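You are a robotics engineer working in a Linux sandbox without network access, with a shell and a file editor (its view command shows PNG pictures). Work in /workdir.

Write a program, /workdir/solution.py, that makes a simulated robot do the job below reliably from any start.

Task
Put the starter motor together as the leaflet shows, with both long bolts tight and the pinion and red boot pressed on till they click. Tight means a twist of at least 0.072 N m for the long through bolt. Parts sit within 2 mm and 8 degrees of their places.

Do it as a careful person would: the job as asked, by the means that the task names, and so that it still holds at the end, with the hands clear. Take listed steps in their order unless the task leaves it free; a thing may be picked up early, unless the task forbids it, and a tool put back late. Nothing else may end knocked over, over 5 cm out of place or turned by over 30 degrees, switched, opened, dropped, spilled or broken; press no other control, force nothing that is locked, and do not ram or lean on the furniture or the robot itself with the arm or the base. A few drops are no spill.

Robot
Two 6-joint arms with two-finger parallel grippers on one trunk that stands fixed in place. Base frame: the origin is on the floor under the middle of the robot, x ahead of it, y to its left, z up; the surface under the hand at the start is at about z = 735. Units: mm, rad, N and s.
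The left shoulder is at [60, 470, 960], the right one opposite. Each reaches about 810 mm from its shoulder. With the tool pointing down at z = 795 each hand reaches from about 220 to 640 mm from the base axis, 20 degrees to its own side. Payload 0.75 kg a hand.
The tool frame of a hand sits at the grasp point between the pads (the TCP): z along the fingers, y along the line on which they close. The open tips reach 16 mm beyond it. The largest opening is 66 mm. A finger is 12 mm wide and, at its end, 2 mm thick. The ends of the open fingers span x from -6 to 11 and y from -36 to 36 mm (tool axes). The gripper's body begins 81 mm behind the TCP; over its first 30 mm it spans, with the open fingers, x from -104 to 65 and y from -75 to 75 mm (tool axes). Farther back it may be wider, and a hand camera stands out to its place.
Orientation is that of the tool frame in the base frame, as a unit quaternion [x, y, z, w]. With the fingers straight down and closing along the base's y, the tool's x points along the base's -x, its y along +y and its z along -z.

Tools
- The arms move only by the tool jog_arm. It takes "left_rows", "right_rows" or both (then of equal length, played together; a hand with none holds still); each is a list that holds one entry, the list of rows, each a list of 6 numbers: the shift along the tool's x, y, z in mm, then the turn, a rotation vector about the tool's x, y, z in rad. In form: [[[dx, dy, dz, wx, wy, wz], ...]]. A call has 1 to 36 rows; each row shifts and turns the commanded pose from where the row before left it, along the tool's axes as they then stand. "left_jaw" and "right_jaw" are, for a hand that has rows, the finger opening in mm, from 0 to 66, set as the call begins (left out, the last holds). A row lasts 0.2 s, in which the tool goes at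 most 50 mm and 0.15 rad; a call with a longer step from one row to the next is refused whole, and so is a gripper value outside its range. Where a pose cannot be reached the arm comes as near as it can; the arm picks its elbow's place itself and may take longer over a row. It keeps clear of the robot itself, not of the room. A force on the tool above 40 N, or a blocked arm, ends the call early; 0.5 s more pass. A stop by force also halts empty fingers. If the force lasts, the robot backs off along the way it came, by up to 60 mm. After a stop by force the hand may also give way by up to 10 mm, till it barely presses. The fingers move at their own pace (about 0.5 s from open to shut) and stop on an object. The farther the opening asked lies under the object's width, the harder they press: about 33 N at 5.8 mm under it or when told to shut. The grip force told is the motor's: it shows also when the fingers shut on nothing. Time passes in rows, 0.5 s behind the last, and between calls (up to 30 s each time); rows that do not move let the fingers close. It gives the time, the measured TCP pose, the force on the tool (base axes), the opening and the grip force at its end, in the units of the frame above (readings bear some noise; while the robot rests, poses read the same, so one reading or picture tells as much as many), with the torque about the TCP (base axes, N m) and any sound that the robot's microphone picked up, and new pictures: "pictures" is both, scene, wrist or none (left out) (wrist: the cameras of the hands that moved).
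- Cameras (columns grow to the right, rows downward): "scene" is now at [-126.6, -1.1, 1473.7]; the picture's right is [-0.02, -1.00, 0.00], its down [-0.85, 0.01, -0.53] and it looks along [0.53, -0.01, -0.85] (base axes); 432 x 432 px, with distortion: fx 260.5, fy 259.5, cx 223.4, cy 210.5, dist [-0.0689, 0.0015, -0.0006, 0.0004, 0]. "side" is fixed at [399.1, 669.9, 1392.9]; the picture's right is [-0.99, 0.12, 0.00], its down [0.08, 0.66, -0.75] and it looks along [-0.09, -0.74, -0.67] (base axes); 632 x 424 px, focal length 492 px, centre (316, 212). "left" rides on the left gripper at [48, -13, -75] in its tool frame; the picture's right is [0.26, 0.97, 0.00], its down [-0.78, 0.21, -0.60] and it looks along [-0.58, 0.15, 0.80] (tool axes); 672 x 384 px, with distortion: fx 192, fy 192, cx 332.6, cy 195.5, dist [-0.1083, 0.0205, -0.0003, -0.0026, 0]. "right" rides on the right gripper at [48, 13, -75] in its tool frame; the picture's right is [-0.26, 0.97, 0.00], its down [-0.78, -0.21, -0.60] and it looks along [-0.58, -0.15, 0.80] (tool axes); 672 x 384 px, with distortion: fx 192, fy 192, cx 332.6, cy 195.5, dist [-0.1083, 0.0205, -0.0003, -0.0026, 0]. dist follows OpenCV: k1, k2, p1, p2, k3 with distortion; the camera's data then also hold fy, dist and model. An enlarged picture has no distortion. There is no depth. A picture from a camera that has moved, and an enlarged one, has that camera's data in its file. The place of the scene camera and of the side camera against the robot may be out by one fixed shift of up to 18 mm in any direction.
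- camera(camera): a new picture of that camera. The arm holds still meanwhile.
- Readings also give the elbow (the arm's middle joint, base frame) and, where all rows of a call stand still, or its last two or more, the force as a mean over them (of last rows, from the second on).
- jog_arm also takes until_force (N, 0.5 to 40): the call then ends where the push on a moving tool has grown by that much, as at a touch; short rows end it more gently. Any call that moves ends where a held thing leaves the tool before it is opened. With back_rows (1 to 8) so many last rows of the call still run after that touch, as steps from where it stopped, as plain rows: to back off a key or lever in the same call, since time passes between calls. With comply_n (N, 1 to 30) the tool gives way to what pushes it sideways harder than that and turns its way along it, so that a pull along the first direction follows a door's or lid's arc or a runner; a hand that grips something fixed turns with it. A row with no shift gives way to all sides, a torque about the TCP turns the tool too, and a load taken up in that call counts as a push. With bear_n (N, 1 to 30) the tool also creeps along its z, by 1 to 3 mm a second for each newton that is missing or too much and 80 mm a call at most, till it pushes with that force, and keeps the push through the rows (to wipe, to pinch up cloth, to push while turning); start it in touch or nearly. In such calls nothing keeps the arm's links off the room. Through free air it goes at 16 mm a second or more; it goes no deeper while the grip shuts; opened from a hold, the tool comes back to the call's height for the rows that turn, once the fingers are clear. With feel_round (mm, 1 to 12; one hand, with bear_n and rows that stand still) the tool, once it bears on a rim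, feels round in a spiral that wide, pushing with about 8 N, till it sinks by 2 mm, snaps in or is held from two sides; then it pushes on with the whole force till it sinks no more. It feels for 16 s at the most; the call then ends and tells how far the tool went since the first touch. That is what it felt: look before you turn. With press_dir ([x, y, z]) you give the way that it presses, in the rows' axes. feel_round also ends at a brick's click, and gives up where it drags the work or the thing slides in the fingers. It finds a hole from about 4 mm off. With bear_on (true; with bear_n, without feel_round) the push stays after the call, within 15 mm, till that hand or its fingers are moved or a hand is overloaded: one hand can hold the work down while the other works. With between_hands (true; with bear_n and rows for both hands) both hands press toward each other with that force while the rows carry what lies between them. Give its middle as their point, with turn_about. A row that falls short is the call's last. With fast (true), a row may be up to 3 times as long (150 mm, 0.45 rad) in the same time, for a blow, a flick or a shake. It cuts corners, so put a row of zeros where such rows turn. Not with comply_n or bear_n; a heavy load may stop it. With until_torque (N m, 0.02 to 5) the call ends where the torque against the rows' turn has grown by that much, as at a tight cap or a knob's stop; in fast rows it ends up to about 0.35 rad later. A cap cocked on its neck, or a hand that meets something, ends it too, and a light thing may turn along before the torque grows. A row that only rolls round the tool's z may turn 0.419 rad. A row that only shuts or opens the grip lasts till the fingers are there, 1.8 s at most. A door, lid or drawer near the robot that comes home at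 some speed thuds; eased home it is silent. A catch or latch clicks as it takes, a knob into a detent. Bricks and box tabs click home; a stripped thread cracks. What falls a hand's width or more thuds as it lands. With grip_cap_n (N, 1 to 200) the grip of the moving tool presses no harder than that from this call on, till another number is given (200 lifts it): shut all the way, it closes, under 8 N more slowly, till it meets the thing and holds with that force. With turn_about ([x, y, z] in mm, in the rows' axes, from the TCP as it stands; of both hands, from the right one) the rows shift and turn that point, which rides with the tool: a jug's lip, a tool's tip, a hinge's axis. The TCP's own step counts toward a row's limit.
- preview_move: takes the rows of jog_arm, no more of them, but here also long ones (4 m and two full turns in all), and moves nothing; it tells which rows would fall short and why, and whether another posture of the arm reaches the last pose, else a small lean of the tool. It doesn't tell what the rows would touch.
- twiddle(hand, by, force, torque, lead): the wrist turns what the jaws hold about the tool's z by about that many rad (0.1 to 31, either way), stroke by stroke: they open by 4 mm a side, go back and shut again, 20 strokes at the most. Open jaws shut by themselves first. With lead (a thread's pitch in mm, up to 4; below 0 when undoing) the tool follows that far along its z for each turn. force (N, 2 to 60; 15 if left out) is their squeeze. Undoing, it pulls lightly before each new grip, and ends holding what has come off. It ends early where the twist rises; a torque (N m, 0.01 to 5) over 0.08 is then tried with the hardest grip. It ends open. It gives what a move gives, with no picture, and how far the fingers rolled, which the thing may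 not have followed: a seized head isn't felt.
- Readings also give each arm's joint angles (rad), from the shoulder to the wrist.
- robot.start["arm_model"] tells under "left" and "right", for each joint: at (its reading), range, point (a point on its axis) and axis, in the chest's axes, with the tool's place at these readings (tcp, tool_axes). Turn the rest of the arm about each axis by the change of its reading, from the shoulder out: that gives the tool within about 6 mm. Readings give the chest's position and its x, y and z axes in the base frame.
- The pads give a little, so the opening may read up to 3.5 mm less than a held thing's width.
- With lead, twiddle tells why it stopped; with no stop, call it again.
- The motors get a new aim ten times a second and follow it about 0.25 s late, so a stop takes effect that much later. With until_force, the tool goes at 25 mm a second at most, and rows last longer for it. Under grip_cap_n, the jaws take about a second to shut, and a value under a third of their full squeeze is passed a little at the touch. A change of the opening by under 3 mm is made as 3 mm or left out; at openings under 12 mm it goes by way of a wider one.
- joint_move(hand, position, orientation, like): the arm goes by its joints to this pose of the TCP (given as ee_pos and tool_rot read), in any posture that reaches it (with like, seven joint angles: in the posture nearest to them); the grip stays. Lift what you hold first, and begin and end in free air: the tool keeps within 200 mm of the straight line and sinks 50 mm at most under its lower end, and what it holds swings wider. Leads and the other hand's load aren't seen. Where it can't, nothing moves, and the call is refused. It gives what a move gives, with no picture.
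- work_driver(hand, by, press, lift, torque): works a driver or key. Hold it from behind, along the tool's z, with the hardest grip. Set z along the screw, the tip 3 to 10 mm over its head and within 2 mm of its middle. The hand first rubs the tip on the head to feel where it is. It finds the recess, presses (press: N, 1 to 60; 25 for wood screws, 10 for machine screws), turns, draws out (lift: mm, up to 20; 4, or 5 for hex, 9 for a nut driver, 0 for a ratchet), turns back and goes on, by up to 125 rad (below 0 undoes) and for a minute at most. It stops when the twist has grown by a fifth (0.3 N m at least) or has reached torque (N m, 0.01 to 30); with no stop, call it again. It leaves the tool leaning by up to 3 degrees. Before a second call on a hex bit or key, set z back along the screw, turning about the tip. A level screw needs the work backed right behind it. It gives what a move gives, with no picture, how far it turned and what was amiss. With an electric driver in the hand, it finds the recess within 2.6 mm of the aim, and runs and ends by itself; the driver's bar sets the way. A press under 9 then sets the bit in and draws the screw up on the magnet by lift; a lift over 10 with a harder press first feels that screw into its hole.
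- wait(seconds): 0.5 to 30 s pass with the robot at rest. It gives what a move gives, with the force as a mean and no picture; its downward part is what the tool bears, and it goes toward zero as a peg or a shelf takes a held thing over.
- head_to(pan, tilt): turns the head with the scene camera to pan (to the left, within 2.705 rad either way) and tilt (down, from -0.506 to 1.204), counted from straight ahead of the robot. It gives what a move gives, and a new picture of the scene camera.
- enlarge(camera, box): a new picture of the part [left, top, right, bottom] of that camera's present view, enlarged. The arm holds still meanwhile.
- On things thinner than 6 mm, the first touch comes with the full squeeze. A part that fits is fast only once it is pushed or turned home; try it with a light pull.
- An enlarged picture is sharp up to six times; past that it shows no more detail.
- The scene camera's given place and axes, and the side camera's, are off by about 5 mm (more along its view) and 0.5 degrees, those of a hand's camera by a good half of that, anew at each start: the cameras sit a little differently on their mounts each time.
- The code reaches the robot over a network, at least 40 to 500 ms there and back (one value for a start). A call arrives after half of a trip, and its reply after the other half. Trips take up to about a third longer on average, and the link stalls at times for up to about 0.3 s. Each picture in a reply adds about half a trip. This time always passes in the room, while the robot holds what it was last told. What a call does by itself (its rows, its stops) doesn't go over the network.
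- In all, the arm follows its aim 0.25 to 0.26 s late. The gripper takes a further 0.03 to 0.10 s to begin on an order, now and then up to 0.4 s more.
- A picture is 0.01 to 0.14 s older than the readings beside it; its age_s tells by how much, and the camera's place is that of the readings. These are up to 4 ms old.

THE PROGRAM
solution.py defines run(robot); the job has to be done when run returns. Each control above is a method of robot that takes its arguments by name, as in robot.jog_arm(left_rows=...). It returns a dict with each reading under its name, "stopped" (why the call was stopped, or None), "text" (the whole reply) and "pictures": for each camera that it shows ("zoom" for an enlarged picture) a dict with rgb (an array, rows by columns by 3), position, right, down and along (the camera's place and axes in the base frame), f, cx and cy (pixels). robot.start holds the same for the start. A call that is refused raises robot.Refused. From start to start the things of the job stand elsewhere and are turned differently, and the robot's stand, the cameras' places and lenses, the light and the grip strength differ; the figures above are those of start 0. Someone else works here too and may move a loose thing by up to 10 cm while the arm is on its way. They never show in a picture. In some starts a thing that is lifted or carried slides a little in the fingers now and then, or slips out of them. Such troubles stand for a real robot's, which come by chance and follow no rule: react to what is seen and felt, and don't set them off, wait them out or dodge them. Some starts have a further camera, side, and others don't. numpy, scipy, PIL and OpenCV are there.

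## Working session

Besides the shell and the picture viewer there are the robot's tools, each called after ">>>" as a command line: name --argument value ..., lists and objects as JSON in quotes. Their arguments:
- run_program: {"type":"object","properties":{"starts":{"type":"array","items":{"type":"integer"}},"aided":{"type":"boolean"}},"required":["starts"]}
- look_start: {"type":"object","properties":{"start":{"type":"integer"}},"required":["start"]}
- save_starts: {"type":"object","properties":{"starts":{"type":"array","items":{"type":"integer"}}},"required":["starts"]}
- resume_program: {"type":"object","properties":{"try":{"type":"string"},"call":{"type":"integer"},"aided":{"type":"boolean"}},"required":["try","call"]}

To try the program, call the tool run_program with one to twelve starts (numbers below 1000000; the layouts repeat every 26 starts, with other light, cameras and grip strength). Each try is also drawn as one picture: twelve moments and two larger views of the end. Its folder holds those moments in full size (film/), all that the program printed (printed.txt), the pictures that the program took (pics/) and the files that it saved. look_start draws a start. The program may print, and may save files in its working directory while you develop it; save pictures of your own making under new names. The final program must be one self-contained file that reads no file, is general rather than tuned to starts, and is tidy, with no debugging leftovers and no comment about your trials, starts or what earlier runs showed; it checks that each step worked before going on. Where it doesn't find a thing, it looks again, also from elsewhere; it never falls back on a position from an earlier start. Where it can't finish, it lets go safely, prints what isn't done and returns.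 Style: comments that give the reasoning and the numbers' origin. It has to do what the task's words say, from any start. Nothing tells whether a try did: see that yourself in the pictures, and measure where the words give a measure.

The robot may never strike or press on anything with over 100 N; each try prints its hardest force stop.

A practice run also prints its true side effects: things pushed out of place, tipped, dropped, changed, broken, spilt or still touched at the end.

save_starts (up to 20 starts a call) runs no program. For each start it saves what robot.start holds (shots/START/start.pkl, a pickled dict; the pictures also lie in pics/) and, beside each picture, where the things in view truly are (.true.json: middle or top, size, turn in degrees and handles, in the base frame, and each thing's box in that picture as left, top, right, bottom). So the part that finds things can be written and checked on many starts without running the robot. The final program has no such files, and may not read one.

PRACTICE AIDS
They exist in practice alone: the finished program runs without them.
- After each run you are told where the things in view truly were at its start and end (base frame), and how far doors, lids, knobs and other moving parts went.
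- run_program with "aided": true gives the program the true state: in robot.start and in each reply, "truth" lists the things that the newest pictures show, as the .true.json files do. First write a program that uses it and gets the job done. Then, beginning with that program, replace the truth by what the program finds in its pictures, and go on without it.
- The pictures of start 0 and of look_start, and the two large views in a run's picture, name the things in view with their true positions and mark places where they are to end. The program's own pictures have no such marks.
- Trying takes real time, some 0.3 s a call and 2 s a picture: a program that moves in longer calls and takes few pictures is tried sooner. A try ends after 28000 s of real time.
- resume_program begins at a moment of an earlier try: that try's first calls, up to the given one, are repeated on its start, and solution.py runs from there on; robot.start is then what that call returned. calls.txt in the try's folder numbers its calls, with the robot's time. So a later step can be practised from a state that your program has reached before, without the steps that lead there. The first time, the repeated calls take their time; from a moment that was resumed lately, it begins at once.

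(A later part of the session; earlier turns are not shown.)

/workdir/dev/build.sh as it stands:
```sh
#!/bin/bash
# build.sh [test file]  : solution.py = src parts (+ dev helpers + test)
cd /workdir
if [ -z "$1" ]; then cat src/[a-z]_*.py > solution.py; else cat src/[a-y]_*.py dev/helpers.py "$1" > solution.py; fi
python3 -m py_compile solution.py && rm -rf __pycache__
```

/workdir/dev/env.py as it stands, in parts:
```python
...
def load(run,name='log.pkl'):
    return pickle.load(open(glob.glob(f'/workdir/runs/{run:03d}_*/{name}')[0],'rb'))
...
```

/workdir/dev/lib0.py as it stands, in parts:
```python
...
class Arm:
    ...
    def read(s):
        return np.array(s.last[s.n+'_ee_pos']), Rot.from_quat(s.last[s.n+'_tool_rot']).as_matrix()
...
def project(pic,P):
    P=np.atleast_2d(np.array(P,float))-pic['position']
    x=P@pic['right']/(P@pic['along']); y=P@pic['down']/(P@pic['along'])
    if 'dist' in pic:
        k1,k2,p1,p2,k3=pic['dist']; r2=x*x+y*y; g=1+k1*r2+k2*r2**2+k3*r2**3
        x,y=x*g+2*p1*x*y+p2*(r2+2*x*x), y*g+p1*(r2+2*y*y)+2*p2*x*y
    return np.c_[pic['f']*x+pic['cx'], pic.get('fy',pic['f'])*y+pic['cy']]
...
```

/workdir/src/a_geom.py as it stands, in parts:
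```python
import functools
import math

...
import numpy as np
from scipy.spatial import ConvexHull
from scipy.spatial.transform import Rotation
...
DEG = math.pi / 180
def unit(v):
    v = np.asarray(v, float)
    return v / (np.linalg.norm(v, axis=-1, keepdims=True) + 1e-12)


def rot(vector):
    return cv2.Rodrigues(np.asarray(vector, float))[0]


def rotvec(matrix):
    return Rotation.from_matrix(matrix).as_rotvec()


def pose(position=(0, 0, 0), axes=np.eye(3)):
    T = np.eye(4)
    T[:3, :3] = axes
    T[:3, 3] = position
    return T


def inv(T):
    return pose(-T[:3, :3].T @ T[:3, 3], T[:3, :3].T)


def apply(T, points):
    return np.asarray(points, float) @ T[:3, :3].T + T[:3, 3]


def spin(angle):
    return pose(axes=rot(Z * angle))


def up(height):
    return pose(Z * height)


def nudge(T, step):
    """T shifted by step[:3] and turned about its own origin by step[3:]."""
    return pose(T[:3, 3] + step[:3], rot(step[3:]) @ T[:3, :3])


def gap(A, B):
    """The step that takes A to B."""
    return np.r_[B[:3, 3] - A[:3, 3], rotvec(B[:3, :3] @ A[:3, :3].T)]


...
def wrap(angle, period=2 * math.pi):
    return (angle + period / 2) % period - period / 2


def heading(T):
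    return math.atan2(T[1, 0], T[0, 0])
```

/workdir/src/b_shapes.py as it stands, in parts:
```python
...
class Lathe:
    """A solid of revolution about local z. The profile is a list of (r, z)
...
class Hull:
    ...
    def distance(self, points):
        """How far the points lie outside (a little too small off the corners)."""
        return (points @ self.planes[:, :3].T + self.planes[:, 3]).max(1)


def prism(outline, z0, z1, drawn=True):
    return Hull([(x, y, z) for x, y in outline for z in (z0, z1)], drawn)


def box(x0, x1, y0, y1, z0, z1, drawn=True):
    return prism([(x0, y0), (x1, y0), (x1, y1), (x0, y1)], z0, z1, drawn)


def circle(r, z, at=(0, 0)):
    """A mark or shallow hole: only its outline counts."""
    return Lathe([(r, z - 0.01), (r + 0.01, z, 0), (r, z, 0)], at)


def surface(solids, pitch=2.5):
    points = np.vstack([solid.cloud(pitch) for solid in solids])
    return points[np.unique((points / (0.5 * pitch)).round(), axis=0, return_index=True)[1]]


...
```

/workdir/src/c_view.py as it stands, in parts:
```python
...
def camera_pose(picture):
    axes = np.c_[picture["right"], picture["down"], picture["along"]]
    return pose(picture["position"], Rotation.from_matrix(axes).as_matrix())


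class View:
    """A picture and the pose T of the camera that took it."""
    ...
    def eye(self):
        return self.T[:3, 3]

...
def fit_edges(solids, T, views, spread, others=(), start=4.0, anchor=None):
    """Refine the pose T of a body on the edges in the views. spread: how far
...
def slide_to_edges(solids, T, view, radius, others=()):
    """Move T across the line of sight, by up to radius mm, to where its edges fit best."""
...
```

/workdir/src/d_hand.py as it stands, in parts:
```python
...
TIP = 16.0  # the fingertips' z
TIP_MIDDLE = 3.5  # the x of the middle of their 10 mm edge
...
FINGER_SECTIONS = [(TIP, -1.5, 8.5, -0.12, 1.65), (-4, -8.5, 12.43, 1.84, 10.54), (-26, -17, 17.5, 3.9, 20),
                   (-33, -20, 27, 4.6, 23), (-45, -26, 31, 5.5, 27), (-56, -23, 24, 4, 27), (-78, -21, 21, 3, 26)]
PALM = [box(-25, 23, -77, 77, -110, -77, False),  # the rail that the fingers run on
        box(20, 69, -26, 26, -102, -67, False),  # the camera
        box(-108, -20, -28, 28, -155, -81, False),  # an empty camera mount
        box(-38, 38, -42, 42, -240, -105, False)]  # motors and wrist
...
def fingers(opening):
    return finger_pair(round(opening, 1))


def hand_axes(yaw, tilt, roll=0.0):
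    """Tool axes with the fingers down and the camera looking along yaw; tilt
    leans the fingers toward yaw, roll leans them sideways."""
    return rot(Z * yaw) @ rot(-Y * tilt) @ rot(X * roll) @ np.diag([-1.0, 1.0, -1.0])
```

View /tmp/a.png

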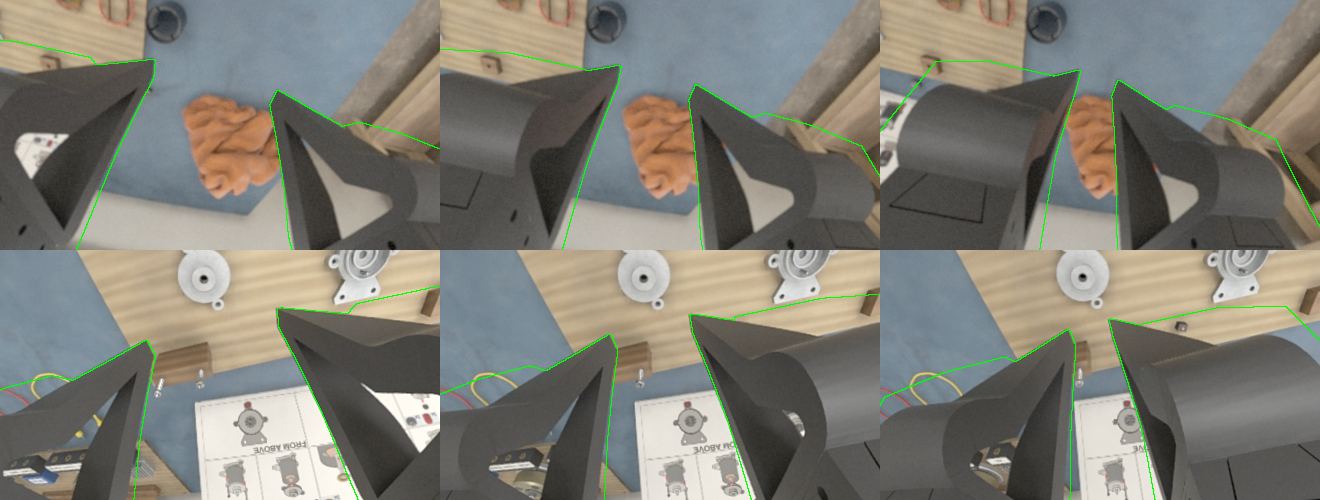

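```bash
cd /workdir; sed -i 's/(-33, -20, 27, 4.6, 23), (-45, -26, 31, 5.5, 27)/(-33, -20, 22, 4.6, 23), (-45, -26, 30, 5.5, 27)/' src/d_hand.py
cat > src/e_arm.py <<'E'


# ---------------------------------------------------------------------------
# One arm: its kinematics, their errors, and moves that allow for joint friction
# ---------------------------------------------------------------------------

MOVING_JOINTS = [0, 1, 3, 4, 5, 6]  # the model's third joint is rigid
WAIST, SHOULDER, ELBOW, FOREARM, PITCH, ROLL = range(6)
UPPER_ARM, LOWER_ARM, HAND_LENGTH = 306.0, 300.0, 200.0  # from the arm model
STRETCH = 597.0  # shoulder to wrist: the elbow is then still bent by 20 degrees
# How far the true arm may differ from the read one: offset, sag and play of the six joints (rad;
# the makers speak of 2 to 6 degrees), a shift of the whole arm (mm), and the hand's seat (mm, rad).
ERROR_SPREAD = np.r_[0.02, 0.015, 0.015, 0.04, 0.03, 0.06, [0.01] * 6, [0.004] * 6, [15] * 3, [1] * 3, [0.005] * 3]
# A joint stays put while its command lies within FRICTION of its angle plus SAG (rad).
# These are first guesses, from stepping each joint to and fro; every free move refines them.
SAG = np.array([0, -12, 4, 0, -3, 0]) * 1e-3
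FRICTION = np.array([2.5, 21, 6.5, 2, 6.5, 2.5]) * 1e-3
STIFFNESS = np.array([43, 265, 227, 10, 37, 10]) * 1e3  # N mm per rad


class Trouble(Exception):
    """A step did not go as it should."""


class Arm:
    """Joint angles q are always as the motors read them. The true hand lies
    where `true_pose` puts it, once `errors` has been calibrated."""

    def __init__(self, robot, side):
        self.robot, self.side = robot, side
        model = robot.start["arm_model"][side]
        chest = pose(robot.start["chest position"], np.array(robot.start["chest axes"]).T)
        self.rest = np.array(model["at"])[MOVING_JOINTS]
        self.limits = np.array(model["range"])[MOVING_JOINTS]
        self.points = apply(chest, np.array(model["point"])[MOVING_JOINTS])
        self.axes = unit(np.array(model["axis"])[MOVING_JOINTS] @ chest[:3, :3].T)
        self.home = chest @ pose(model["tcp"], Rotation.from_matrix(np.array(model["tool_axes"]).T).as_matrix())
        self.errors = np.zeros(len(ERROR_SPREAD))
        self.sag, self.friction = SAG.copy(), FRICTION.copy()
        self.take(robot.start)
        self.aim, self.aim_known = self.read, False
        self.lens = robot.start["pictures"][side]
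        self.mount = self.told_mount = inv(self.read) @ camera_pose(self.lens)

    # -- kinematics

    def forward(self, q, jacobian=False):
        R, t, axes, points = np.eye(3), np.zeros(3), [], []
        for axis, point, turn in zip(self.axes, self.points, q - self.rest):
            axes.append(R @ axis)
            points.append(R @ point + t)
            step = rot(axis * turn)
            t, R = t + R @ (point - step @ point), R @ step
        T = pose(t, R) @ self.home
        if not jacobian:
            return T
        axes, arms = np.array(axes).T, (T[:3, 3] - np.array(points)).T
        return T, np.vstack([axes[[1, 2, 0]] * arms[[2, 0, 1]] - axes[[2, 0, 1]] * arms[[1, 2, 0]], axes])

    def inverse(self, T, q):
        """The angles near q at which the model gives T; None if it is out of reach."""
        scale = np.array([1, 1, 1, HAND_LENGTH, HAND_LENGTH, HAND_LENGTH])
        q = np.array(q, float)
        for _ in range(40):
            now, J = self.forward(q, True)
            miss, J = gap(now, T) * scale, J * scale[:, None]
            if np.abs(miss).max() < 0.01:
                return q
            step = np.linalg.solve(J.T @ J + np.eye(6), J.T @ miss)
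            q += step * min(1, 0.3 / np.abs(step).max())
        return None

    def offsets(self, q, errors):
        """True minus read joint angles: a fixed part, and sag and play under the hand's weight."""
        T, J = self.forward(q, True)
        x, y = -0.5 * HAND_LENGTH * T[:2, 2]
        lever = J[2] + J[3] * y - J[4] * x
        return errors[:6] + errors[6:12] * lever / 400 + errors[12:18] * np.tanh(lever / 15)

    def true_pose(self, q, errors=None):
        e = self.errors if errors is None else errors
        return pose(e[18:21]) @ self.forward(q + self.offsets(q, e)) @ pose(e[21:24], rot(e[24:27]))

    def solve(self, T, near=None):
        """The read angles that bring the true hand to T: next to `near`, or else with the elbow up."""
        e = self.errors
        T = pose(-e[18:21]) @ T @ inv(pose(e[21:24], rot(e[24:27])))
        if near is None:
            was, new = (wrist_of(P) - self.points[SHOULDER] for P in (self.home, T))
            swing = wrap(math.atan2(new[1], new[0]) - math.atan2(was[1], was[0]))
            near = np.array([self.rest[WAIST] + swing * self.axes[WAIST, 2], 0.6, 1.4, 0, 1.0, 0])
            near[ROLL] = heading(inv(self.forward(near)) @ T) * (self.axes[ROLL] @ self.home[:3, 2])
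        true = self.inverse(T, near + self.offsets(near, e))
        if true is None:
            raise Trouble(f"the {self.side} arm cannot reach")
        return true - self.offsets(true - self.offsets(near, e), e)

    @property
    def shoulder(self):
        return self.points[SHOULDER] + self.errors[18:21]

    def strain(self, T):
        """For an array of tool poses: about 0 if easy, more near the arm's limits, inf beyond them."""
        fingers_way, reach = T[..., :3, 2], wrist_of(T) - self.shoulder
        d = np.linalg.norm(reach, axis=-1)
        slope = np.arcsin(reach[..., 2] / d) - np.arccos(
            np.clip((d * d + LOWER_ARM ** 2 - UPPER_ARM ** 2) / (2 * d * LOWER_ARM), -1, 1))
        forearm = unit(reach * [1, 1, 0]) * np.cos(slope)[..., None] + Z * np.sin(slope)[..., None]
        hinge = unit(np.cross(forearm, fingers_way))
        pitch, roll, twist = (np.arccos(np.clip((a * b).sum(-1), -1, 1)) for a, b in (
            (forearm, fingers_way), (hinge, T[..., :3, 1]), (hinge, unit(np.cross(Z, reach)))))
        cost = (np.maximum(d - 570, 0) / 15) ** 2 + (np.maximum(np.abs(pitch - 1.1) - 0.5, 0) / 0.15) ** 2
        # The wrist locks up when straight, and the hand meets the forearm when bent far.
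        able = (d < STRETCH) & (d > 260) & (pitch > 0.3) & (pitch < 1.8) & (roll < 2.75) & (twist < 1.5)
        return np.where(able, cost + (roll / 2) ** 4 + twist ** 2, np.inf)

    def within_reach(self, T):
        """T, drawn toward the shoulder as far as it has to be."""
        reach = wrist_of(T) - self.shoulder
        excess = np.linalg.norm(reach[:2]) - math.sqrt(max(STRETCH ** 2 - reach[2] ** 2, 0))
        return pose(-unit(reach * [1, 1, 0]) * max(excess, 0)) @ T

    # -- readings and pictures

    def take(self, reply):
        def get(name):
            return np.array(reply[f"{self.side}_{name}"], float)

        self.reply = reply
        self.read = pose(get("ee_pos"), Rotation.from_quat(get("tool_rot")).as_matrix())
        # The pose is given more finely than the angles are.
        coarse = get("joint angles")[MOVING_JOINTS]
        fine = self.inverse(self.read, coarse)
        self.q = coarse if fine is None or np.abs(fine - coarse).max() > 0.02 else fine
        self.force, self.width = get("contact_force"), float(get("grip_width"))
        return reply

    @property
    def tool(self):
        return self.true_pose(self.q)

    def view_of(self, picture):
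        q = self.inverse(camera_pose(picture) @ inv(self.told_mount), self.q)
        self.q = self.q if q is None else q
        view = View(picture, self.tool @ self.mount)
        view.q, view.tool, view.hand = self.q, self.tool, (fingers(self.width), self.tool)
        return view

    def look(self, points):
        """A picture, enlarged to just hold these points."""
        frame = zoom_frame(View(self.lens, self.tool @ self.mount), points)
        return self.view_of(self.robot.enlarge(camera=self.side, box=frame)["pictures"]["zoom"])

    # -- moves

    def play(self, commands, jaw=None, **options):
        """Command these joint angles, one row each."""
        if jaw is not None:
            options[f"{self.side}_jaw"] = float(np.clip(jaw, 0, 66))
        rows = []
        for q in commands:
            start = self.aim
            whole = gap(start, self.forward(q))
            parts = max(1, math.ceil(np.linalg.norm(whole[:3]) / 49), math.ceil(np.linalg.norm(whole[3:]) / 0.148))
            for k in range(parts):
                step = inv(self.aim) @ nudge(start, whole * (k + 1) / parts)
                # The robot reads rows to 0.1 mm and 0.1 mrad; its aim is the sum of what it read.
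                shift, turn = step[:3, 3].round(1), rotvec(step[:3, :3]).round(4)
                self.aim = self.aim @ pose(shift, rot(turn))
                rows.append([*shift.tolist(), *turn.tolist()])
        for first in range(0, len(rows), 36):
            self.take(self.robot.jog_arm(**{f"{self.side}_rows": [rows[first:first + 36]]}, **options))
            if self.reply["stopped"]:
                self.lose_aim()
                raise Trouble(f"the {self.side} arm stopped: {self.reply['stopped']}")

    def lose_aim(self):
        """The robot has set the aim itself, to about where the hand is."""
        self.aim, self.aim_known = self.read, False

    def find_aim(self):
        """Only joint_move sets the aim outright: send it to where the hand already is."""
        if not self.aim_known:
            aim = self.forward(self.q + self.sag)
            place, turn = aim[:3, 3].round(1), Rotation.from_matrix(aim[:3, :3]).as_quat().round(4)
            self.take(self.robot.joint_move(hand=self.side, position=place.tolist(), orientation=turn.tolist()))
            self.aim, self.aim_known = pose(place, Rotation.from_quat(turn).as_matrix()), True

    def follow(self, angles, free=True, **options):
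        """Take the joints through these angles, each command leading its joint by the
        friction. The last row takes the lead off again, or the joints would creep on."""
        start, last, way, commands = self.q, self.q, np.zeros(6), []
        for q in angles:
            moves = np.abs(q - last) > 3e-4
            way, last = np.where(moves, np.sign(q - last), way), np.where(moves, q, last)
            commands.append(q + self.sag + way * self.friction)
        self.play(commands + commands[-1:] * 2 + [angles[-1] + self.sag], **options)
        if free:
            self.learn(angles[-1] - self.q, way, self.q - start)

    def learn(self, short, way, moved):
        """A joint that slid, or clearly stuck, shows where that edge of its dead band lies."""
        short = np.clip(short, -0.006, 0.006) * ((moved * way > 0.0015) | (short * way > 0.001))
        self.sag = np.clip(self.sag + 0.4 * short, SAG - 0.02, SAG + 0.02)
        self.friction = np.clip(self.friction + 0.25 * short * way, 0.4 * FRICTION, 2 * FRICTION)

    def line(self, T, start=None, pace=12.0):
        """Joint angles along the straight way to T."""
        q = self.q if start is None else start
        begin = self.true_pose(q)
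        whole, angles = gap(begin, T), []
        for share in eased(max(np.linalg.norm(whole[:3]) / pace, np.linalg.norm(whole[3:]) / 0.08)):
            q = self.solve(nudge(begin, whole * share), q)
            angles.append(q)
        return angles

    def sweep(self, start, end):
        """Joint angles along the even turn of all joints from start to end."""
        way = np.linalg.norm(self.forward(end)[:3, 3] - self.forward(start)[:3, 3])
        return [start + (end - start) * share for share in eased(max(way / 32, np.abs(end - start).max() / 0.1))]

    def go(self, T, pace=12.0, **options):
        self.follow(self.line(T, pace=pace), **options)

    def set_jaw(self, opening, rows=3, **options):
        self.play([self.q + self.sag] * rows, jaw=opening, **options)

    def settle(self, T, point, across=0.3, along=0.6):
        """Bring a point of the hand to where it lies for the tool pose T. Every call lands some
        tenths of a millimetre off at random, so it takes a few; small misses are put right with
        as few joints as will do, while friction holds the others."""
        for _ in range(10):
            now, J = self.tool, self.forward(self.q, True)[1]
            miss = apply(T, point) - apply(now, point)
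            aside = math.hypot(*miss[:2])
            if aside > 2.5 or abs(miss[2]) > 3 or np.linalg.norm(gap(now, T)[3:]) > 1.0 * DEG:
                self.go(T)
                continue
            if aside < across and abs(miss[2]) < along:
                return True
            J = J[:3] + np.cross(J[3:].T, now[:3, :3] @ point).T
            joints, rows = ([WAIST, PITCH], 2) if abs(miss[2]) < along else ([WAIST, PITCH, SHOULDER], 3)
            step = np.zeros(6)
            step[joints] = np.linalg.solve(J[:rows, joints], miss[:rows])
            step[np.abs(step) * np.linalg.norm(J, axis=0) < 0.6 * across] = 0
            self.follow([self.q + step])
        return False


def wrist_of(T):
    return T[..., :3, 3] - HAND_LENGTH * T[..., :3, 2]


def eased(steps):
    """Shares of a way of so many full steps, starting and ending gently."""
    if steps < 0.6:
        return np.ones(1)
    n = math.ceil(steps) + 2
    speed = np.minimum(np.minimum(np.arange(n) + 1, n - np.arange(n) - 0.4), 2.5)
    return np.cumsum(speed) / speed.sum()


def zoom_frame(view, points):
    """The box in the camera's whole field that holds the points, in the field's own shape."""
    pixels = view.project(points)
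    size = np.array([view.width, view.height])
    low, high = np.clip(pixels.min(0), 0, size), np.clip(pixels.max(0), 0, size)
    half = size * np.clip(((high - low) / size).max(), 1 / 6, 1) / 2
    middle = np.clip((low + high) / 2, half, size - half)
    return [int(round(v)) for v in (*(middle - half), *(middle + half))]


CUBE_DIRECTIONS = unit([d for d in itertools.product((-1, 0, 1), repeat=3) if any(d)])


def ball(centre, radius):
    """Points that stand for a ball, to frame a picture with."""
    return np.asarray(centre) + radius * CUBE_DIRECTIONS
E
sed -i 's/^import math$/import itertools\nimport math/' src/a_geom.py
cat > src/f_parts.py <<'E'


# ---------------------------------------------------------------------------
# The parts, measured on enlarged pictures. Each model stands on z = 0 the way
# up that it goes into the motor, whose axis is the bracket's z.
# ---------------------------------------------------------------------------

class Kind:
    """solids: the shape. grips: (point between the fingertips, width, direction in which the
    fingers close or None for any). fold: how many turns about z look alike (0: any)."""

    def __init__(self, name, solids, grips=(), fold=0):
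        self.name, self.solids, self.grips, self.fold = name, solids, grips, fold
        self.cloud = surface(solids)
        self.height = self.cloud[:, 2].max()
        self.radius = np.hypot(self.cloud[:, 0], self.cloud[:, 1]).max()
        self.middle = Z * self.height / 2
        self.outline = self.cloud[ConvexHull(self.cloud).vertices]


def turned(outline, angle):
    return np.array(outline) @ rot(Z * angle)[:2, :2].T


def only_lines(hull, wanted):
    hull.lines = [line for line in hull.lines if wanted(line)]
    return hull


EAR = 34.0  # from the motor's axis to each bolt, along the bracket's y
STUD = -40.0  # the terminal stud, along the bracket's x
BOX = 15.0  # the middle of each brush box, along the holder's y

BRACKET = Kind("end bracket", [
    Lathe([(4.4, 0, 0), (30, 0, 0), (30, 10.1), (25.1, 10.1, 0), (25.1, 16.6), (24.2, 17.4), (23.05, 17.4),
           (23.05, 6.8, 0), (13.7, 6.8, 0), (13.7, 12), (11.85, 12), (11.3, 11.3), (11.3, 7.5, 0), (4.95, 7.5),
           (4.4, 6.8)]),
    Lathe([(0, 6.8, 0), (6.95, 6.8), (6.95, 10.1), (3, 10.1, 0), (3, 21.5, 0), (2, 22.5), (0, 22.5, 0)], (STUD, 0)),
    only_lines(prism([(25, -17.9), (44.1, -30), (52, -27.9), (52, 27.9), (44.1, 30), (25, 17.9)], 0, 6.45),
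               lambda line: line[:, 0].max() > 26 and line[:, 2].max() > 1),
    box(-48, -26, -8, 8, 0, 6.8, False),
    *(Lathe([(2.4, 0, 0), (6.83, 0, 0), (6.83, 10.5), (4.25, 10.5), (2.4, 8.7)], (0, y)) for y in (-EAR, EAR)),
    *(Lathe([(0, 6.8, 0), (1.97, 6.8, 0), (1.97, 17.2, 0), (1.13, 18.5), (0, 18.5, 0)], (x, 0)) for x in (-18, 18)),
    *(circle(3.27, 6.45, (44.1, y)) for y in (-20, 20))], fold=1)

BEARING = Kind("bearing", [
    Lathe([(4, 0, 0), (11, 0), (11, 6), (10.49, 7), (9.34, 7), (6.09, 7), (4.7, 7), (4, 6.25)])],
    [((0, 0, 3.8), 22, None)])

HOLDER = Kind("brush holder", [
    Lathe([(11.55, 0), (22.55, 0), (22.55, 2), (11.55, 2)]),
    *(circle(2.4, 2, (x, 0)) for x in (-18.1, 18.1)),
    *(box(-7.74, 7.74, s * 20.3, s * 21.3, 2, 9) for s in (-1, 1)),
    *(box(k * 6.74, k * 7.74, s * 8.7, s * 21.3, 2, 9) for s in (-1, 1) for k in (-1, 1))],
    [((0, 0, 5.5), 42.6, 90 * DEG), ((0, BOX, 5.5), 15.5, 0), ((0, -BOX, 5.5), 15.5, 0)], fold=2)

BRUSH = Kind("brush", [
    box(-6, 6, -4.95, 4.95, 0, 11.5),
    Lathe([(0, 11.5, 0), (1.64, 11.5, 0), (1.64, 12.2), (0, 12.2, 0)])],
    [((0, 0, 7.6), 12, 0), ((0, 0, 7.6), 9.9, 90 * DEG)], fold=2)

ARMATURE = Kind("armature", [
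    Lathe([(0, 0, 0), (3.2, 0, 0), (3.88, 0.8), (3.88, 14.65, 0), (8, 14.65), (8, 25, 0), (15.37, 27.5, 0),
           (15.37, 30.5, 0), (17.5, 30.5), (17.5, 54.7), (15.37, 54.7, 0), (15.37, 58), (6.06, 62, 0), (6.06, 64.7),
           (3.88, 64.7, 0), (3.88, 88), (3.1, 88, 0), (3.1, 99, 0), (2.1, 100), (0, 100, 0)])],
    [((0, 0, 41), 35, None)])

RING = Kind("seal ring", [
    Lathe([(26.4, 0, 0), (28, 0, 0), (28.7, 0.8), (28.7, 2.1), (28, 2.9, 0), (26.4, 2.9, 0), (25.7, 2.1),
           (25.7, 0.8)])],
    [((0, 0, -0.3), 57.4, None)])

HOUSING = Kind("housing", [
    Lathe([(25.66, 0, 0), (27, 0), (27, 56), (25.66, 56), (25.66, 44.5, 0), (20.4, 44.5), (19, 43, 0), (19, 13, 0),
           (20.4, 11.5, 0), (25.66, 11.5, 0)])],
    [((0, 0, 40), 54, None)])

SHIM = Kind("shim", [Lathe([(4.34, 0, 0), (8.95, 0, 0), (8.95, 1.6), (4.34, 1.6)])], [((0, 0, -0.8), 17.9, None)])

COVER = Kind("nose cover", [
    Lathe([(4.2, 0, 0), (24, 0, 0), (24, 4.7, 0), (28.3, 4.7), (28.3, 9.2), (12.2, 9.2, 0), (12.2, 21.3),
           (11.6, 22), (4.9, 22), (4.2, 21.3)]),
    *(Lathe([(2.6, 4.2, 0), (6.88, 4.2), (6.88, 9.85), (3.05, 9.85), (2.6, 9.4)], (0, y)) for y in (-EAR, EAR))],
    [((0, 0, 12.5), 24.4, None)], fold=2)

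BOLT = Kind("through bolt", [
    Lathe([(0, 0, 0), (1.7, 0, 0), (2.23, 0.6), (2.23, 69.7, 0), (4.46, 69.7), (4.46, 73, 0), (3.31, 74), (0, 74, 0)])],
    [((0, 0, 69), 8.9, None)])

PINION = Kind("pinion", [
    Lathe([(3.19, 0, 0), (8.68, 0, 0), (8.68, 10, 0), (5.67, 10), (5.67, 13), (3.87, 13), (3.19, 12.4)]),
    *(only_lines(prism(turned([(8.48, -1.96), (10.74, -1.27), (10.74, 1.27), (8.48, 1.96)], k * 40 * DEG), 0, 10),
                 lambda line: np.hypot(line[:, 0], line[:, 1]).max() > 10) for k in range(9))],
    [((0, 0, 4), 21.2, None)], fold=9)

BOOT = Kind("boot", [
    Lathe([(0, 12, 0), (3.33, 12, 0), (3.33, 1), (4.46, 0), (7.44, 0), (7.44, 12.8, 0), (6.9, 15, 0), (5.6, 16.8, 0),
           (3.1, 18, 0), (0, 18, 0)])],
    [((0, 0, 7), 14.9, None)])

# The parts board, with its top at z = 0: the bolts' block, the armature's stand and the ring's rails.
BOARD = box(-145, 145, -300, 300, -10, 0)
FIXTURES = [box(89, 111, -266, -194, 0, 50), box(86, 118, 104, 136, 0, 16),
            box(-58, -2, 239, 243, 0, 8), box(-58, -2, 267, 271, 0, 8)]
BOARD_THICKNESS = 10.0
E
cat > src/g_room.py <<'E'


# ---------------------------------------------------------------------------
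# What lies where, and ways for a hand that keep clear of it
# ---------------------------------------------------------------------------

BENCH_Z = 735.0  # the height given for the work surface; the arms are calibrated to it
BOARD_Z = BENCH_Z + BOARD_THICKNESS
PLATFORM = box(-400, 205, -700, 700, 700, 812, False)  # the robot's own base plate
FAR = 30.0  # clearances beyond this are not told apart


class Part:
    def __init__(self, kind):
        self.kind = kind
        self.T = None  # its pose, as last seen

    @property
    def body(self):
        return self.kind.solids, self.T

    @property
    def centre(self):
        return apply(self.T, self.kind.middle)


class Room:
    def __init__(self):
        self.parts = []
        self.board = None
        self.walls = [PLATFORM]
        self.fixture_cloud = surface(FIXTURES, 3.5)

    def cloud(self, without=()):
        """Points on everything that stands on the bench."""
        clouds = [apply(p.T, p.kind.cloud) for p in self.parts if p.T is not None and p not in without]
        if self.board is not None:
            clouds.append(apply(self.board, self.fixture_cloud))
        return np.vstack([np.zeros((0, 3))] + clouds)

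    def bodies(self, without=(), near=None):
        """What can hide something near this point."""
        return [p.body for p in self.parts if p.T is not None and p not in without
                and np.linalg.norm((p.centre - near)[:2]) < 90]

    def headroom(self, points):
        """The least distance of the points from bench, board and walls."""
        least = min(points[:, 2].min() - BENCH_Z, *(wall.distance(points).min() for wall in self.walls))
        if self.board is not None:
            least = min(least, BOARD.distance(apply(inv(self.board), points)).min())
        return least

    def clearance(self, T, hulls, cloud):
        """The least distance of these solids, carried by the tool at T, from the room and the cloud."""
        least = min(FAR, self.headroom(apply(T, np.vstack([hull.corners for hull in hulls]))))
        local = apply(inv(T), cloud[np.abs(cloud[:, :2] - T[:2, 3]).max(1) < 220])
        for hull in hulls:
            close = local[local[:, 2] < hull.corners[:, 2].max() + least]
            close = close[((close > hull.corners.min(0) - least) & (close < hull.corners.max(0) + least)).all(1)]
            if len(close):
                least = min(least, hull.distance(close).min())
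        return least

    def travel(self, arm, T, load=(), without=(), margin=12.0, **options):
        """Go to T by the lowest way that keeps the margin: up, across and down."""
        arm.find_aim()
        hulls, cloud, start = fingers(arm.width) + PALM + list(load), self.cloud(without), arm.tool
        ends = [self.clearance(P, hulls, cloud) for P in (start, T)]

        def clear(angles, least):
            return all(self.clearance(arm.true_pose(q), hulls, cloud) >= least for q in angles)

        for rise in (0, 15, 30, 50, 75, 100, 130, 170, 220):
            level = min(start[2, 3], T[2, 3]) + rise
            high = [arm.within_reach(up(level - P[2, 3]) @ P) if level > P[2, 3] + 1 else P for P in (start, T)]
            rising = [] if high[0] is start else arm.line(high[0], pace=22)
            across = arm.sweep(rising[-1] if rising else arm.q, arm.solve(high[1]))
            between = [(a + b) / 2 for a, b in zip(across, across[1:])]
            if clear(across + between, min(margin, *(end + rise / 2 - 1 for end in ends))):
                sinking = [] if high[1] is T else arm.line(T, across[-1], pace=22)
                if clear(rising, min(ends[0], margin) - 2) and clear(sinking, min(ends[1], margin) - 2):
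                    return arm.follow(rising + across + sinking, **options)
        raise Trouble(f"no clear way for the {arm.side} arm")

    def viewpoints(self, arm, point, distance, yaws, tilts, roll=0.0, margin=20.0, without=()):
        """Tool poses that point the fingers at a place from this far off, the easiest first."""
        away = point - arm.shoulder
        poses = np.array([pose(point, hand_axes(math.atan2(away[1], away[0]) + yaw * DEG, tilt * DEG, roll * DEG))
                          @ pose((-12, 0, -TIP - distance)) for yaw in yaws for tilt in tilts])
        cost = arm.strain(poses) + [(yaw - yaws[0]) ** 2 / 900 + (tilt - tilts[0]) ** 2 / 100
                                    for yaw in yaws for tilt in tilts]
        cloud = self.cloud(without)
        for i in np.argsort(cost):
            if np.isfinite(cost[i]) and self.clearance(poses[i], fingers(66) + PALM, cloud) >= margin:
                yield cost[i], poses[i]

    def park(self, arm):
        """Off to its own side, out of the other arm's way and the head camera's sight."""
        place = arm.points[SHOULDER] + [260, 40 * np.sign(arm.shoulder[1]), 0]
        if np.linalg.norm(arm.tool[:3, 3] - place) > 40:
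            self.travel(arm, pose(place, hand_axes(-0.3 * np.sign(arm.shoulder[1]), 0)), margin=25, jaw=66)
E
cat > src/h_calibrate.py <<'E'


# ---------------------------------------------------------------------------
# Calibration: each hand's camera on its own fingertips, each arm on the bracket
# ---------------------------------------------------------------------------

def calibrate_mount(arm):
    """Find where the camera sits on the hand. The fingertips are one rigid model per opening,
    so each picture is fitted as if the camera had been moved to put its finger at opening 0."""
    pictures = []
    for opening in (66, 24):
        arm.set_jaw(opening)
        for side in (-1, 1):
            frame = zoom_frame(View(arm.lens, arm.mount), ball([4, side * (arm.width / 2 + 2), 6], 15))
            picture = arm.robot.enlarge(camera=arm.side, box=frame)["pictures"]["zoom"]
            pictures.append((picture, side, arm.width))
    arm.set_jaw(66)
    return fit_mount(arm, pictures)


def fit_mount(arm, pictures):
    best = None
    for depth in (-5, 0, 5):
        # Each fingertip's apparent place gives a line on which the camera lies.
        A, b, shares = np.eye(3) / 5 ** 2, arm.told_mount[:3, 3] / 5 ** 2, []
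        for picture, side, opening in pictures:
            view, tip = View(picture, arm.told_mount), [fingers(opening)[0 if side < 0 else 3]]
            T = pose(unit(np.array([TIP_MIDDLE, 0, TIP]) - view.eye) * depth)
            T, _ = slide_to_edges(tip, T, view, 7)
            T, share, cover = fit_edges(tip, T, [view], [3, 3, 3, 1e-4, 1e-4, 1e-4], start=5.5)
            weight = np.linalg.inv(cover[:3, :3] + 0.1 ** 2 * np.eye(3)) * (share > 0.3)
            A, b = A + weight, b + weight @ (view.eye - T[:3, 3])
            shares.append(share)
        if best is None or np.mean(shares) > best[0]:
            best = np.mean(shares), np.linalg.solve(A, b)
    arm.mount = pose(best[1], arm.told_mount[:3, :3])
    return best[0]


def fit_errors(arm, sights, target):
    """The arm's errors that best explain where its camera saw the target from each posture."""
    def misfit(x):
        errors = x * ERROR_SPREAD
        # The model leaves about 0.3 mm and 3 mrad unexplained.
        return np.r_[np.ravel([gap(target, arm.true_pose(q, errors) @ arm.mount @ seen) / np.repeat([0.3, 0.003], 3)
                               for q, seen in sights]), x]

    result = least_squares(misfit, arm.errors / ERROR_SPREAD, loss="soft_l1", f_scale=2.0, max_nfev=12)
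    arm.errors = result.x * ERROR_SPREAD
    return np.abs(result.fun[:-len(ERROR_SPREAD)]).max()


# Yaw, tilt and roll of the hand (degrees): wide apart, so that they tell the joints' errors apart.
CALIBRATION_VIEWS = [(0, 15, 0), (0, 35, 0), (-50, 20, -15), (-60, 0, 15), (60, 0, -15), (50, 25, 15), (0, 0, 0)]


def calibrate(arm, room, bracket):
    """Before this the hand may be 30 mm off, so the first looks are from well above."""
    sights = []
    for yaw, tilt, roll in CALIBRATION_VIEWS:
        rough = len(sights) < 2
        spots = (spot for distance in ((130, 160) if rough else (70, 100, 130)) for spot in room.viewpoints(
            arm, bracket.centre, distance, [yaw, yaw / 2], range(tilt, 55, 5), roll, FAR if rough else 20))
        _, spot = next(spots, (None, None))
        if spot is None:
            continue
        room.travel(arm, spot, margin=FAR if rough else 20)
        if arm.mount is arm.told_mount:
            calibrate_mount(arm)
        doubt = 45 if not sights else 12
        view = arm.look(ball(bracket.centre, 48 + doubt / 2))
        others = [view.hand] + room.bodies([bracket], bracket.centre)
        T, share = match(BRACKET, [bracket.T @ spin(a * DEG) for a in ((-8, -4, 0, 4, 8) if rough else (0,))],
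                         view, doubt, [20, 20, 20, 0.1, 0.1, 0.1], others)
        if share > 0.35:
            sights.append((view.q, inv(view.T) @ T))
            fit_errors(arm, sights, bracket.T)
    if len(sights) < 4:
        raise Trouble(f"the {arm.side} hand does not see the bracket")
    return sights


def match(kind, guesses, view, doubt, spread, others, keep=2):
    """The best fit that comes of these guesses, each up to `doubt` mm off across the view."""
    slid = sorted((slide_to_edges(kind.solids, T, view, doubt, others) for T in guesses), key=lambda s: -s[1])
    fits = [fit_edges(kind.solids, T, [view], spread, others, 8)[:2] for T, _ in slid[:keep]]
    T, _ = max(fits, key=lambda fit: fit[1])
    return fit_edges(kind.solids, T, [view], spread, others, 2)[:2]
E
sed -i 's/^from scipy.spatial import ConvexHull/from scipy.optimize import least_squares\nfrom scipy.spatial import ConvexHull/' src/a_geom.py
cat > dev/mount.py <<'E'
exec(open('/workdir/dev/env.py').read())
class Rb: pass
D=load(12); rb=Rb(); rb.start=D['start']
for side in('left','right'):
    A=Arm(rb,side); es=[e for e in D['log'] if e['tag']=='own' and e['arm']==side][:4]
    t=time.time(); s=fit_mount(A,[(e['pic'],(-1,1)[i%2],e['r'][side+'_grip_width']) for i,e in enumerate(es)]); print(s,A.mount[:3,3],A.told_mount[:3,3],time.time()-t)
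    for T in (pose([412,-30,780],hand_axes(0,0)),pose([412,-30,780],hand_axes(-.9 if side=='left' else .9,.4)),pose([400,0,880],hand_axes(2,.3,.1))):
        try: q=A.solve(T); print(q,A.strain(T),gap(A.true_pose(q),T))
        except Trouble as e: print(e,A.strain(T))
for k in (BRACKET,BEARING,HOLDER,BRUSH,ARMATURE,RING,HOUSING,SHIM,COVER,BOLT,PINION,BOOT): print(k.name,len(k.cloud),len(k.outline),end='; ')
E
python3 dev/mount.py; df -h /workdir | tail -1; du -sh runs
```

```text
0.6351743575825098 [ 48.25 -13.7  -75.16] [ 48.6  -13.51 -74.28] 0.725938081741333
the left arm cannot reach inf
[ 0.97  0.88  1.18 -0.04  0.68  0.09] 0.0016691314498224136 [ 0. -0. -0.  0.  0. -0.]
the left arm cannot reach inf
0.6719112101764089 [ 45.55  12.45 -69.6 ] [ 46.55  13.3  -74.73] 0.7134788036346436
[0.9  0.97 0.95 0.   1.23 0.89] 0.04025109337751444 [ 0.01  0.01  0.   -0.    0.   -0.  ]
[ 0.9   0.73  1.48  0.    0.53 -0.01] 0.21441918825992007 [ 0.  0.  0. -0. -0. -0.]
[ 0.84  0.91  0.76  0.32  1.46 -1.21] 0.8992621110902881 [ 0.  0.  0. -0.  0.  0.]
end bracket 4799 84; bearing 308 86; brush holder 1019 120; brush 306 14; armature 1416 127; seal ring 546 288; housing 3429 138; shim 108 48; nose cover 1728 185; through bolt 264 49; pinion 754 52; boot 298 95; /dev/vda        252G  1.9G   80G   3% /
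348M	runs
```

```bash
cd /workdir; cat > dev/helpers.py <<'E'


# ---- dev helpers
import pickle, time, traceback
np.set_printoptions(precision=2,suppress=True,linewidth=170)
LOG=[]
def slim(r): return {k:v for k,v in r.items() if k not in('pictures','text','truth')}
def pack(pic): return {**pic,'rgb':cv2.imencode('.png',pic['rgb'])[1]}
def save(robot,name='log.pkl',**kw):
    pickle.dump(dict(start=dict(robot.start),log=LOG,**kw),open(name,'wb'))
KINDS={'bracket':BRACKET,'bearing':BEARING,'holder':HOLDER,'brush':BRUSH,'armature':ARMATURE,'ring':RING,'housing':HOUSING,'shim':SHIM,'cover':COVER,'bolt':BOLT,'pinion':PINION,'boot':BOOT}
def truth_parts(truth):
    out=[]
    for t in truth:
        k=KINDS.get(t['name'].split()[-1])
        if k:
            p=Part(k); p.T=pose(t['centre'])@spin((t['yaw']+90)*DEG)@pose(-k.middle); p.truth=t
            if k is BRACKET: p.T=pose([*t['centre'][:2],745])@spin((t['yaw']+90)*DEG)
            out.append(p)
    return out
E
cat > dev/t4.py <<'E'
def run(robot):
    extra={}
    try: body(robot,extra)
    except Exception: traceback.print_exc()
    save(robot,**extra)
def body(robot,extra):
    t0=time.process_time()
    arms=[Arm(robot,s) for s in('left','right')]; room=Room()
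    for A in arms: room.park(A)
    r=robot.camera(camera='scene'); truth=r['truth']; extra['truth']=truth
    LOG.append(dict(tag='scene',pic=pack(r['pictures']['scene']))); sv=View(r['pictures']['scene'])
    px=sv.project([[x,y,735] for x in(215,670) for y in(-490,490)]); lo,hi=px.min(0),px.max(0)
    for v in np.linspace(lo[1]-12,hi[1]-72,2):
        for u in np.linspace(lo[0],hi[0]-72,5):
            LOG.append(dict(tag='tile',box=(u,v),pic=pack(robot.enlarge(camera='scene',box=[int(u),int(v),int(u)+72,int(v)+72])['pictures']['zoom'])))
    room.parts=truth_parts(truth); B=[p for p in room.parts if p.kind is BRACKET][0]; room.board=B.T@pose([-27,0,0])
    for A in arms:
        look=A.look
        def logged(points,A=A,tag='cal',**kw):
            frame=zoom_frame(View(A.lens,A.tool@A.mount),points); pic=robot.enlarge(camera=A.side,box=frame)['pictures']['zoom']; v=A.view_of(pic)
            LOG.append(dict(tag=tag,arm=A.side,pic=pack(pic),T=v.T,tool=v.tool,q=v.q,w=A.width,**kw)); return v
        A.look=logged
        S=calibrate(A,room,B)
        res=np.array([gap(B.T,A.true_pose(q)@A.mount@T) for q,T in S])
        print(A.side,len(S),'res %.2f %.2f'%(np.abs(res[:,:3]).max(),np.abs(res[:,3:]).max()/DEG),'off',(A.errors[:6]/DEG).round(1),A.errors[18:21].round(),'mount',(A.mount-A.told_mount)[:3,3].round(1),'t',A.reply['clock'])
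        extra[A.side]=dict(errors=A.errors,mount=A.mount)
        # settle test
        _,T=next(room.viewpoints(A,B.centre,50,[0],range(0,55,5)))
        room.travel(A,T); out=[]; P=np.array([3.5,0,20.])
        follow=A.follow; n=[0]
        def counted(*a,**k): n[0]+=1; return follow(*a,**k)
        A.follow=counted
        for k in range(4):
            G=pose([np.cos(k*2)*3,np.sin(k*2)*3,-12])@T; A.go(G); e0=apply(A.tool,P)-apply(G,P); n[0]=0
            ok=A.settle(G,P); m=n[0]; a=apply(A.tool,P); J=A.forward(A.q,True)[1]; Jp=J[:3,1]+np.cross(J[3:,1],A.tool[:3,:3]@P)
            st=np.zeros(6); st[1]=-3.5/Jp[2]; A.follow([A.q+st]); b=apply(A.tool,P); d=b-a-Jp*(b-a)[2]/Jp[2]
            A.take(robot.wait(seconds=3)); c=apply(A.tool,P)-b
            out.append('%.1f/%.1f n%d%s arc %.1f %.2f creep %.2f'%(np.hypot(*e0[:2]),e0[2],m,'' if ok else '!',(b-a)[2],np.hypot(*d[:2]),np.linalg.norm(c))); A.go(T)
        A.follow=follow
        print('  ',' | '.join(out)); print('   sag',(A.sag*1e3).round(),'fr',(A.friction*1e3).round(1))
        mine=[p for p in room.parts if p is not B and (p.centre[1]>0)==(A.side=='left')]
        for p in sorted(mine,key=lambda p:abs(p.centre[1])):
            top=p.centre+Z*p.kind.height/2
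            _,T=next(room.viewpoints(A,top,45,[0,-30,30,-60,60],[12,17,22,27,32,37,42,47,7]),(0,None))
            if T is None: print('no view',p.kind.name); continue
            room.travel(A,T)
            logged(ball(p.centre,max(p.kind.radius,p.kind.height/2)+14),tag='part',truth=p.truth)
        room.park(A)
    print('cpu %.0f'%(time.process_time()-t0),'t',A.reply['clock'])
E
bash dev/build.sh dev/t4.py
```

```text
(no output)
```

>>> run_program --starts '[1]' --aided true

```text
start 1: the program ran to its end; ended at 356 s after 176 calls; force stops 0; side effects: none; picture: runs/016_start1/film.png
truly, at the start (base frame, mm): starter end bracket middle [362.0, -130.0, 756.0], turned -90.0 degrees; ball bearing middle [305.0, -30.0, 756.0], turned -90.0 degrees; brown brush holder middle [305.0, 45.0, 758.0], turned -90.0 degrees; carbon brush middle [440.0, -104.0, 751.0], turned 103.0 degrees; carbon brush middle [348.0, 59.0, 751.0], turned -168.0 degrees; starter armature middle [453.0, 163.0, 795.0], turned 9.0 degrees; red seal ring middle [305.0, 125.0, 754.0], turned -90.0 degrees; black magnet housing middle [434.0, 62.0, 773.0], turned 50.0 degrees; brass shim middle [305.0, -225.0, 754.0], turned -90.0 degrees; starter nose cover middle [334.0, -319.0, 756.0], turned 142.0 degrees; long through bolt middle [435.0, -335.0, 782.0], turned -90.0 degrees; long through bolt middle [435.0, -385.0, 782.0], turned -90.0 degrees; steel pinion middle [414.0, -205.0, 751.0], turned -99.0 degrees; red terminal boot middle [454.0, -285.0, 752.0], turned 146.0 degrees; starter parts board middle [335.0, -130.0, 765.0], turned -90.0 degrees; starter leaflet middle [643.0, -96.0, 868.0], turned -97.0 degrees
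truly, at the end (base frame, mm): starter end bracket middle [362.0, -130.0, 756.0], turned -90.0 degrees; ball bearing middle [305.0, -30.0, 756.0], turned -90.0 degrees; brown brush holder middle [305.0, 45.0, 758.0], turned -90.0 degrees; carbon brush middle [440.0, -104.0, 751.0], turned 103.0 degrees; carbon brush middle [348.0, 59.0, 751.0], turned -168.0 degrees; starter armature middle [453.0, 163.0, 795.0], turned 9.0 degrees; red seal ring middle [305.0, 125.0, 754.0], turned -90.0 degrees; black magnet housing middle [434.0, 62.0, 773.0], turned 50.0 degrees; brass shim middle [305.0, -225.0, 754.0], turned -90.0 degrees; starter nose cover middle [334.0, -319.0, 756.0], turned 142.0 degrees; long through bolt middle [435.0, -335.0, 782.0], turned -90.0 degrees; long through bolt middle [435.0, -385.0, 782.0], turned -90.0 degrees; steel pinion middle [414.0, -205.0, 751.0], turned -99.0 degrees; red terminal boot middle [454.0, -285.0, 752.0], turned 146.0 degrees; yellow patch lead middle [464.0, -615.0, 737.0]; orange work shirt middle [539.0, 395.0, 781.0], its own corners (two of the hem, then the upper outer ends) [[499.0, 435.0, 737.0], [433.0, 360.0, 737.0], [555.0, 335.0, 736.0], [463.0, 501.0, 736.0]], the middle of its top edge [540.0, 397.0, 737.0], 12% lying open
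left 7 res 0.18 0.15 off [-0.7  0.  -0.3  3.1 -0.   3.2] [3. 3. 1.] mount [ 0.4  1.4 -1.3] t 62.9
   0.5/-0.0 n10! arc -1.4 0.79 creep 0.72 | 0.8/-0.8 n10! arc -1.1 0.43 creep 0.40 | 1.8/-0.3 n10! arc -2.3 1.32 creep 0.54 | 1.0/-1.4 n3 arc -2.3 0.48 creep 0.41
   sag [ -0. -28. -10.   1.  -1.   1.] fr [ 2.4 22.8  7.2  1.6  3.6  3.5]
right 6 res 0.23 0.17 off [-0.9  0.2 -0.1  2.3 -2.7  0.5] [-7. -1.  2.] mount [-1.4  1.3 -4.2] t 231.4
   1.7/-0.6 n10! arc -3.0 0.25 creep 0.18 | 1.5/-1.1 n10! arc -3.2 0.42 creep 0.49 | 1.2/0.1 n2 arc -3.8 0.23 creep 0.87 | 1.5/-0.7 n4 arc -2.7 0.29 creep 0.33
   sag [ -1. -23.  -7.   1.   0.  -2.] fr [ 2.7 20.3  5.8  2.   5.7  3.1]
cpu 9 t 356.2
```

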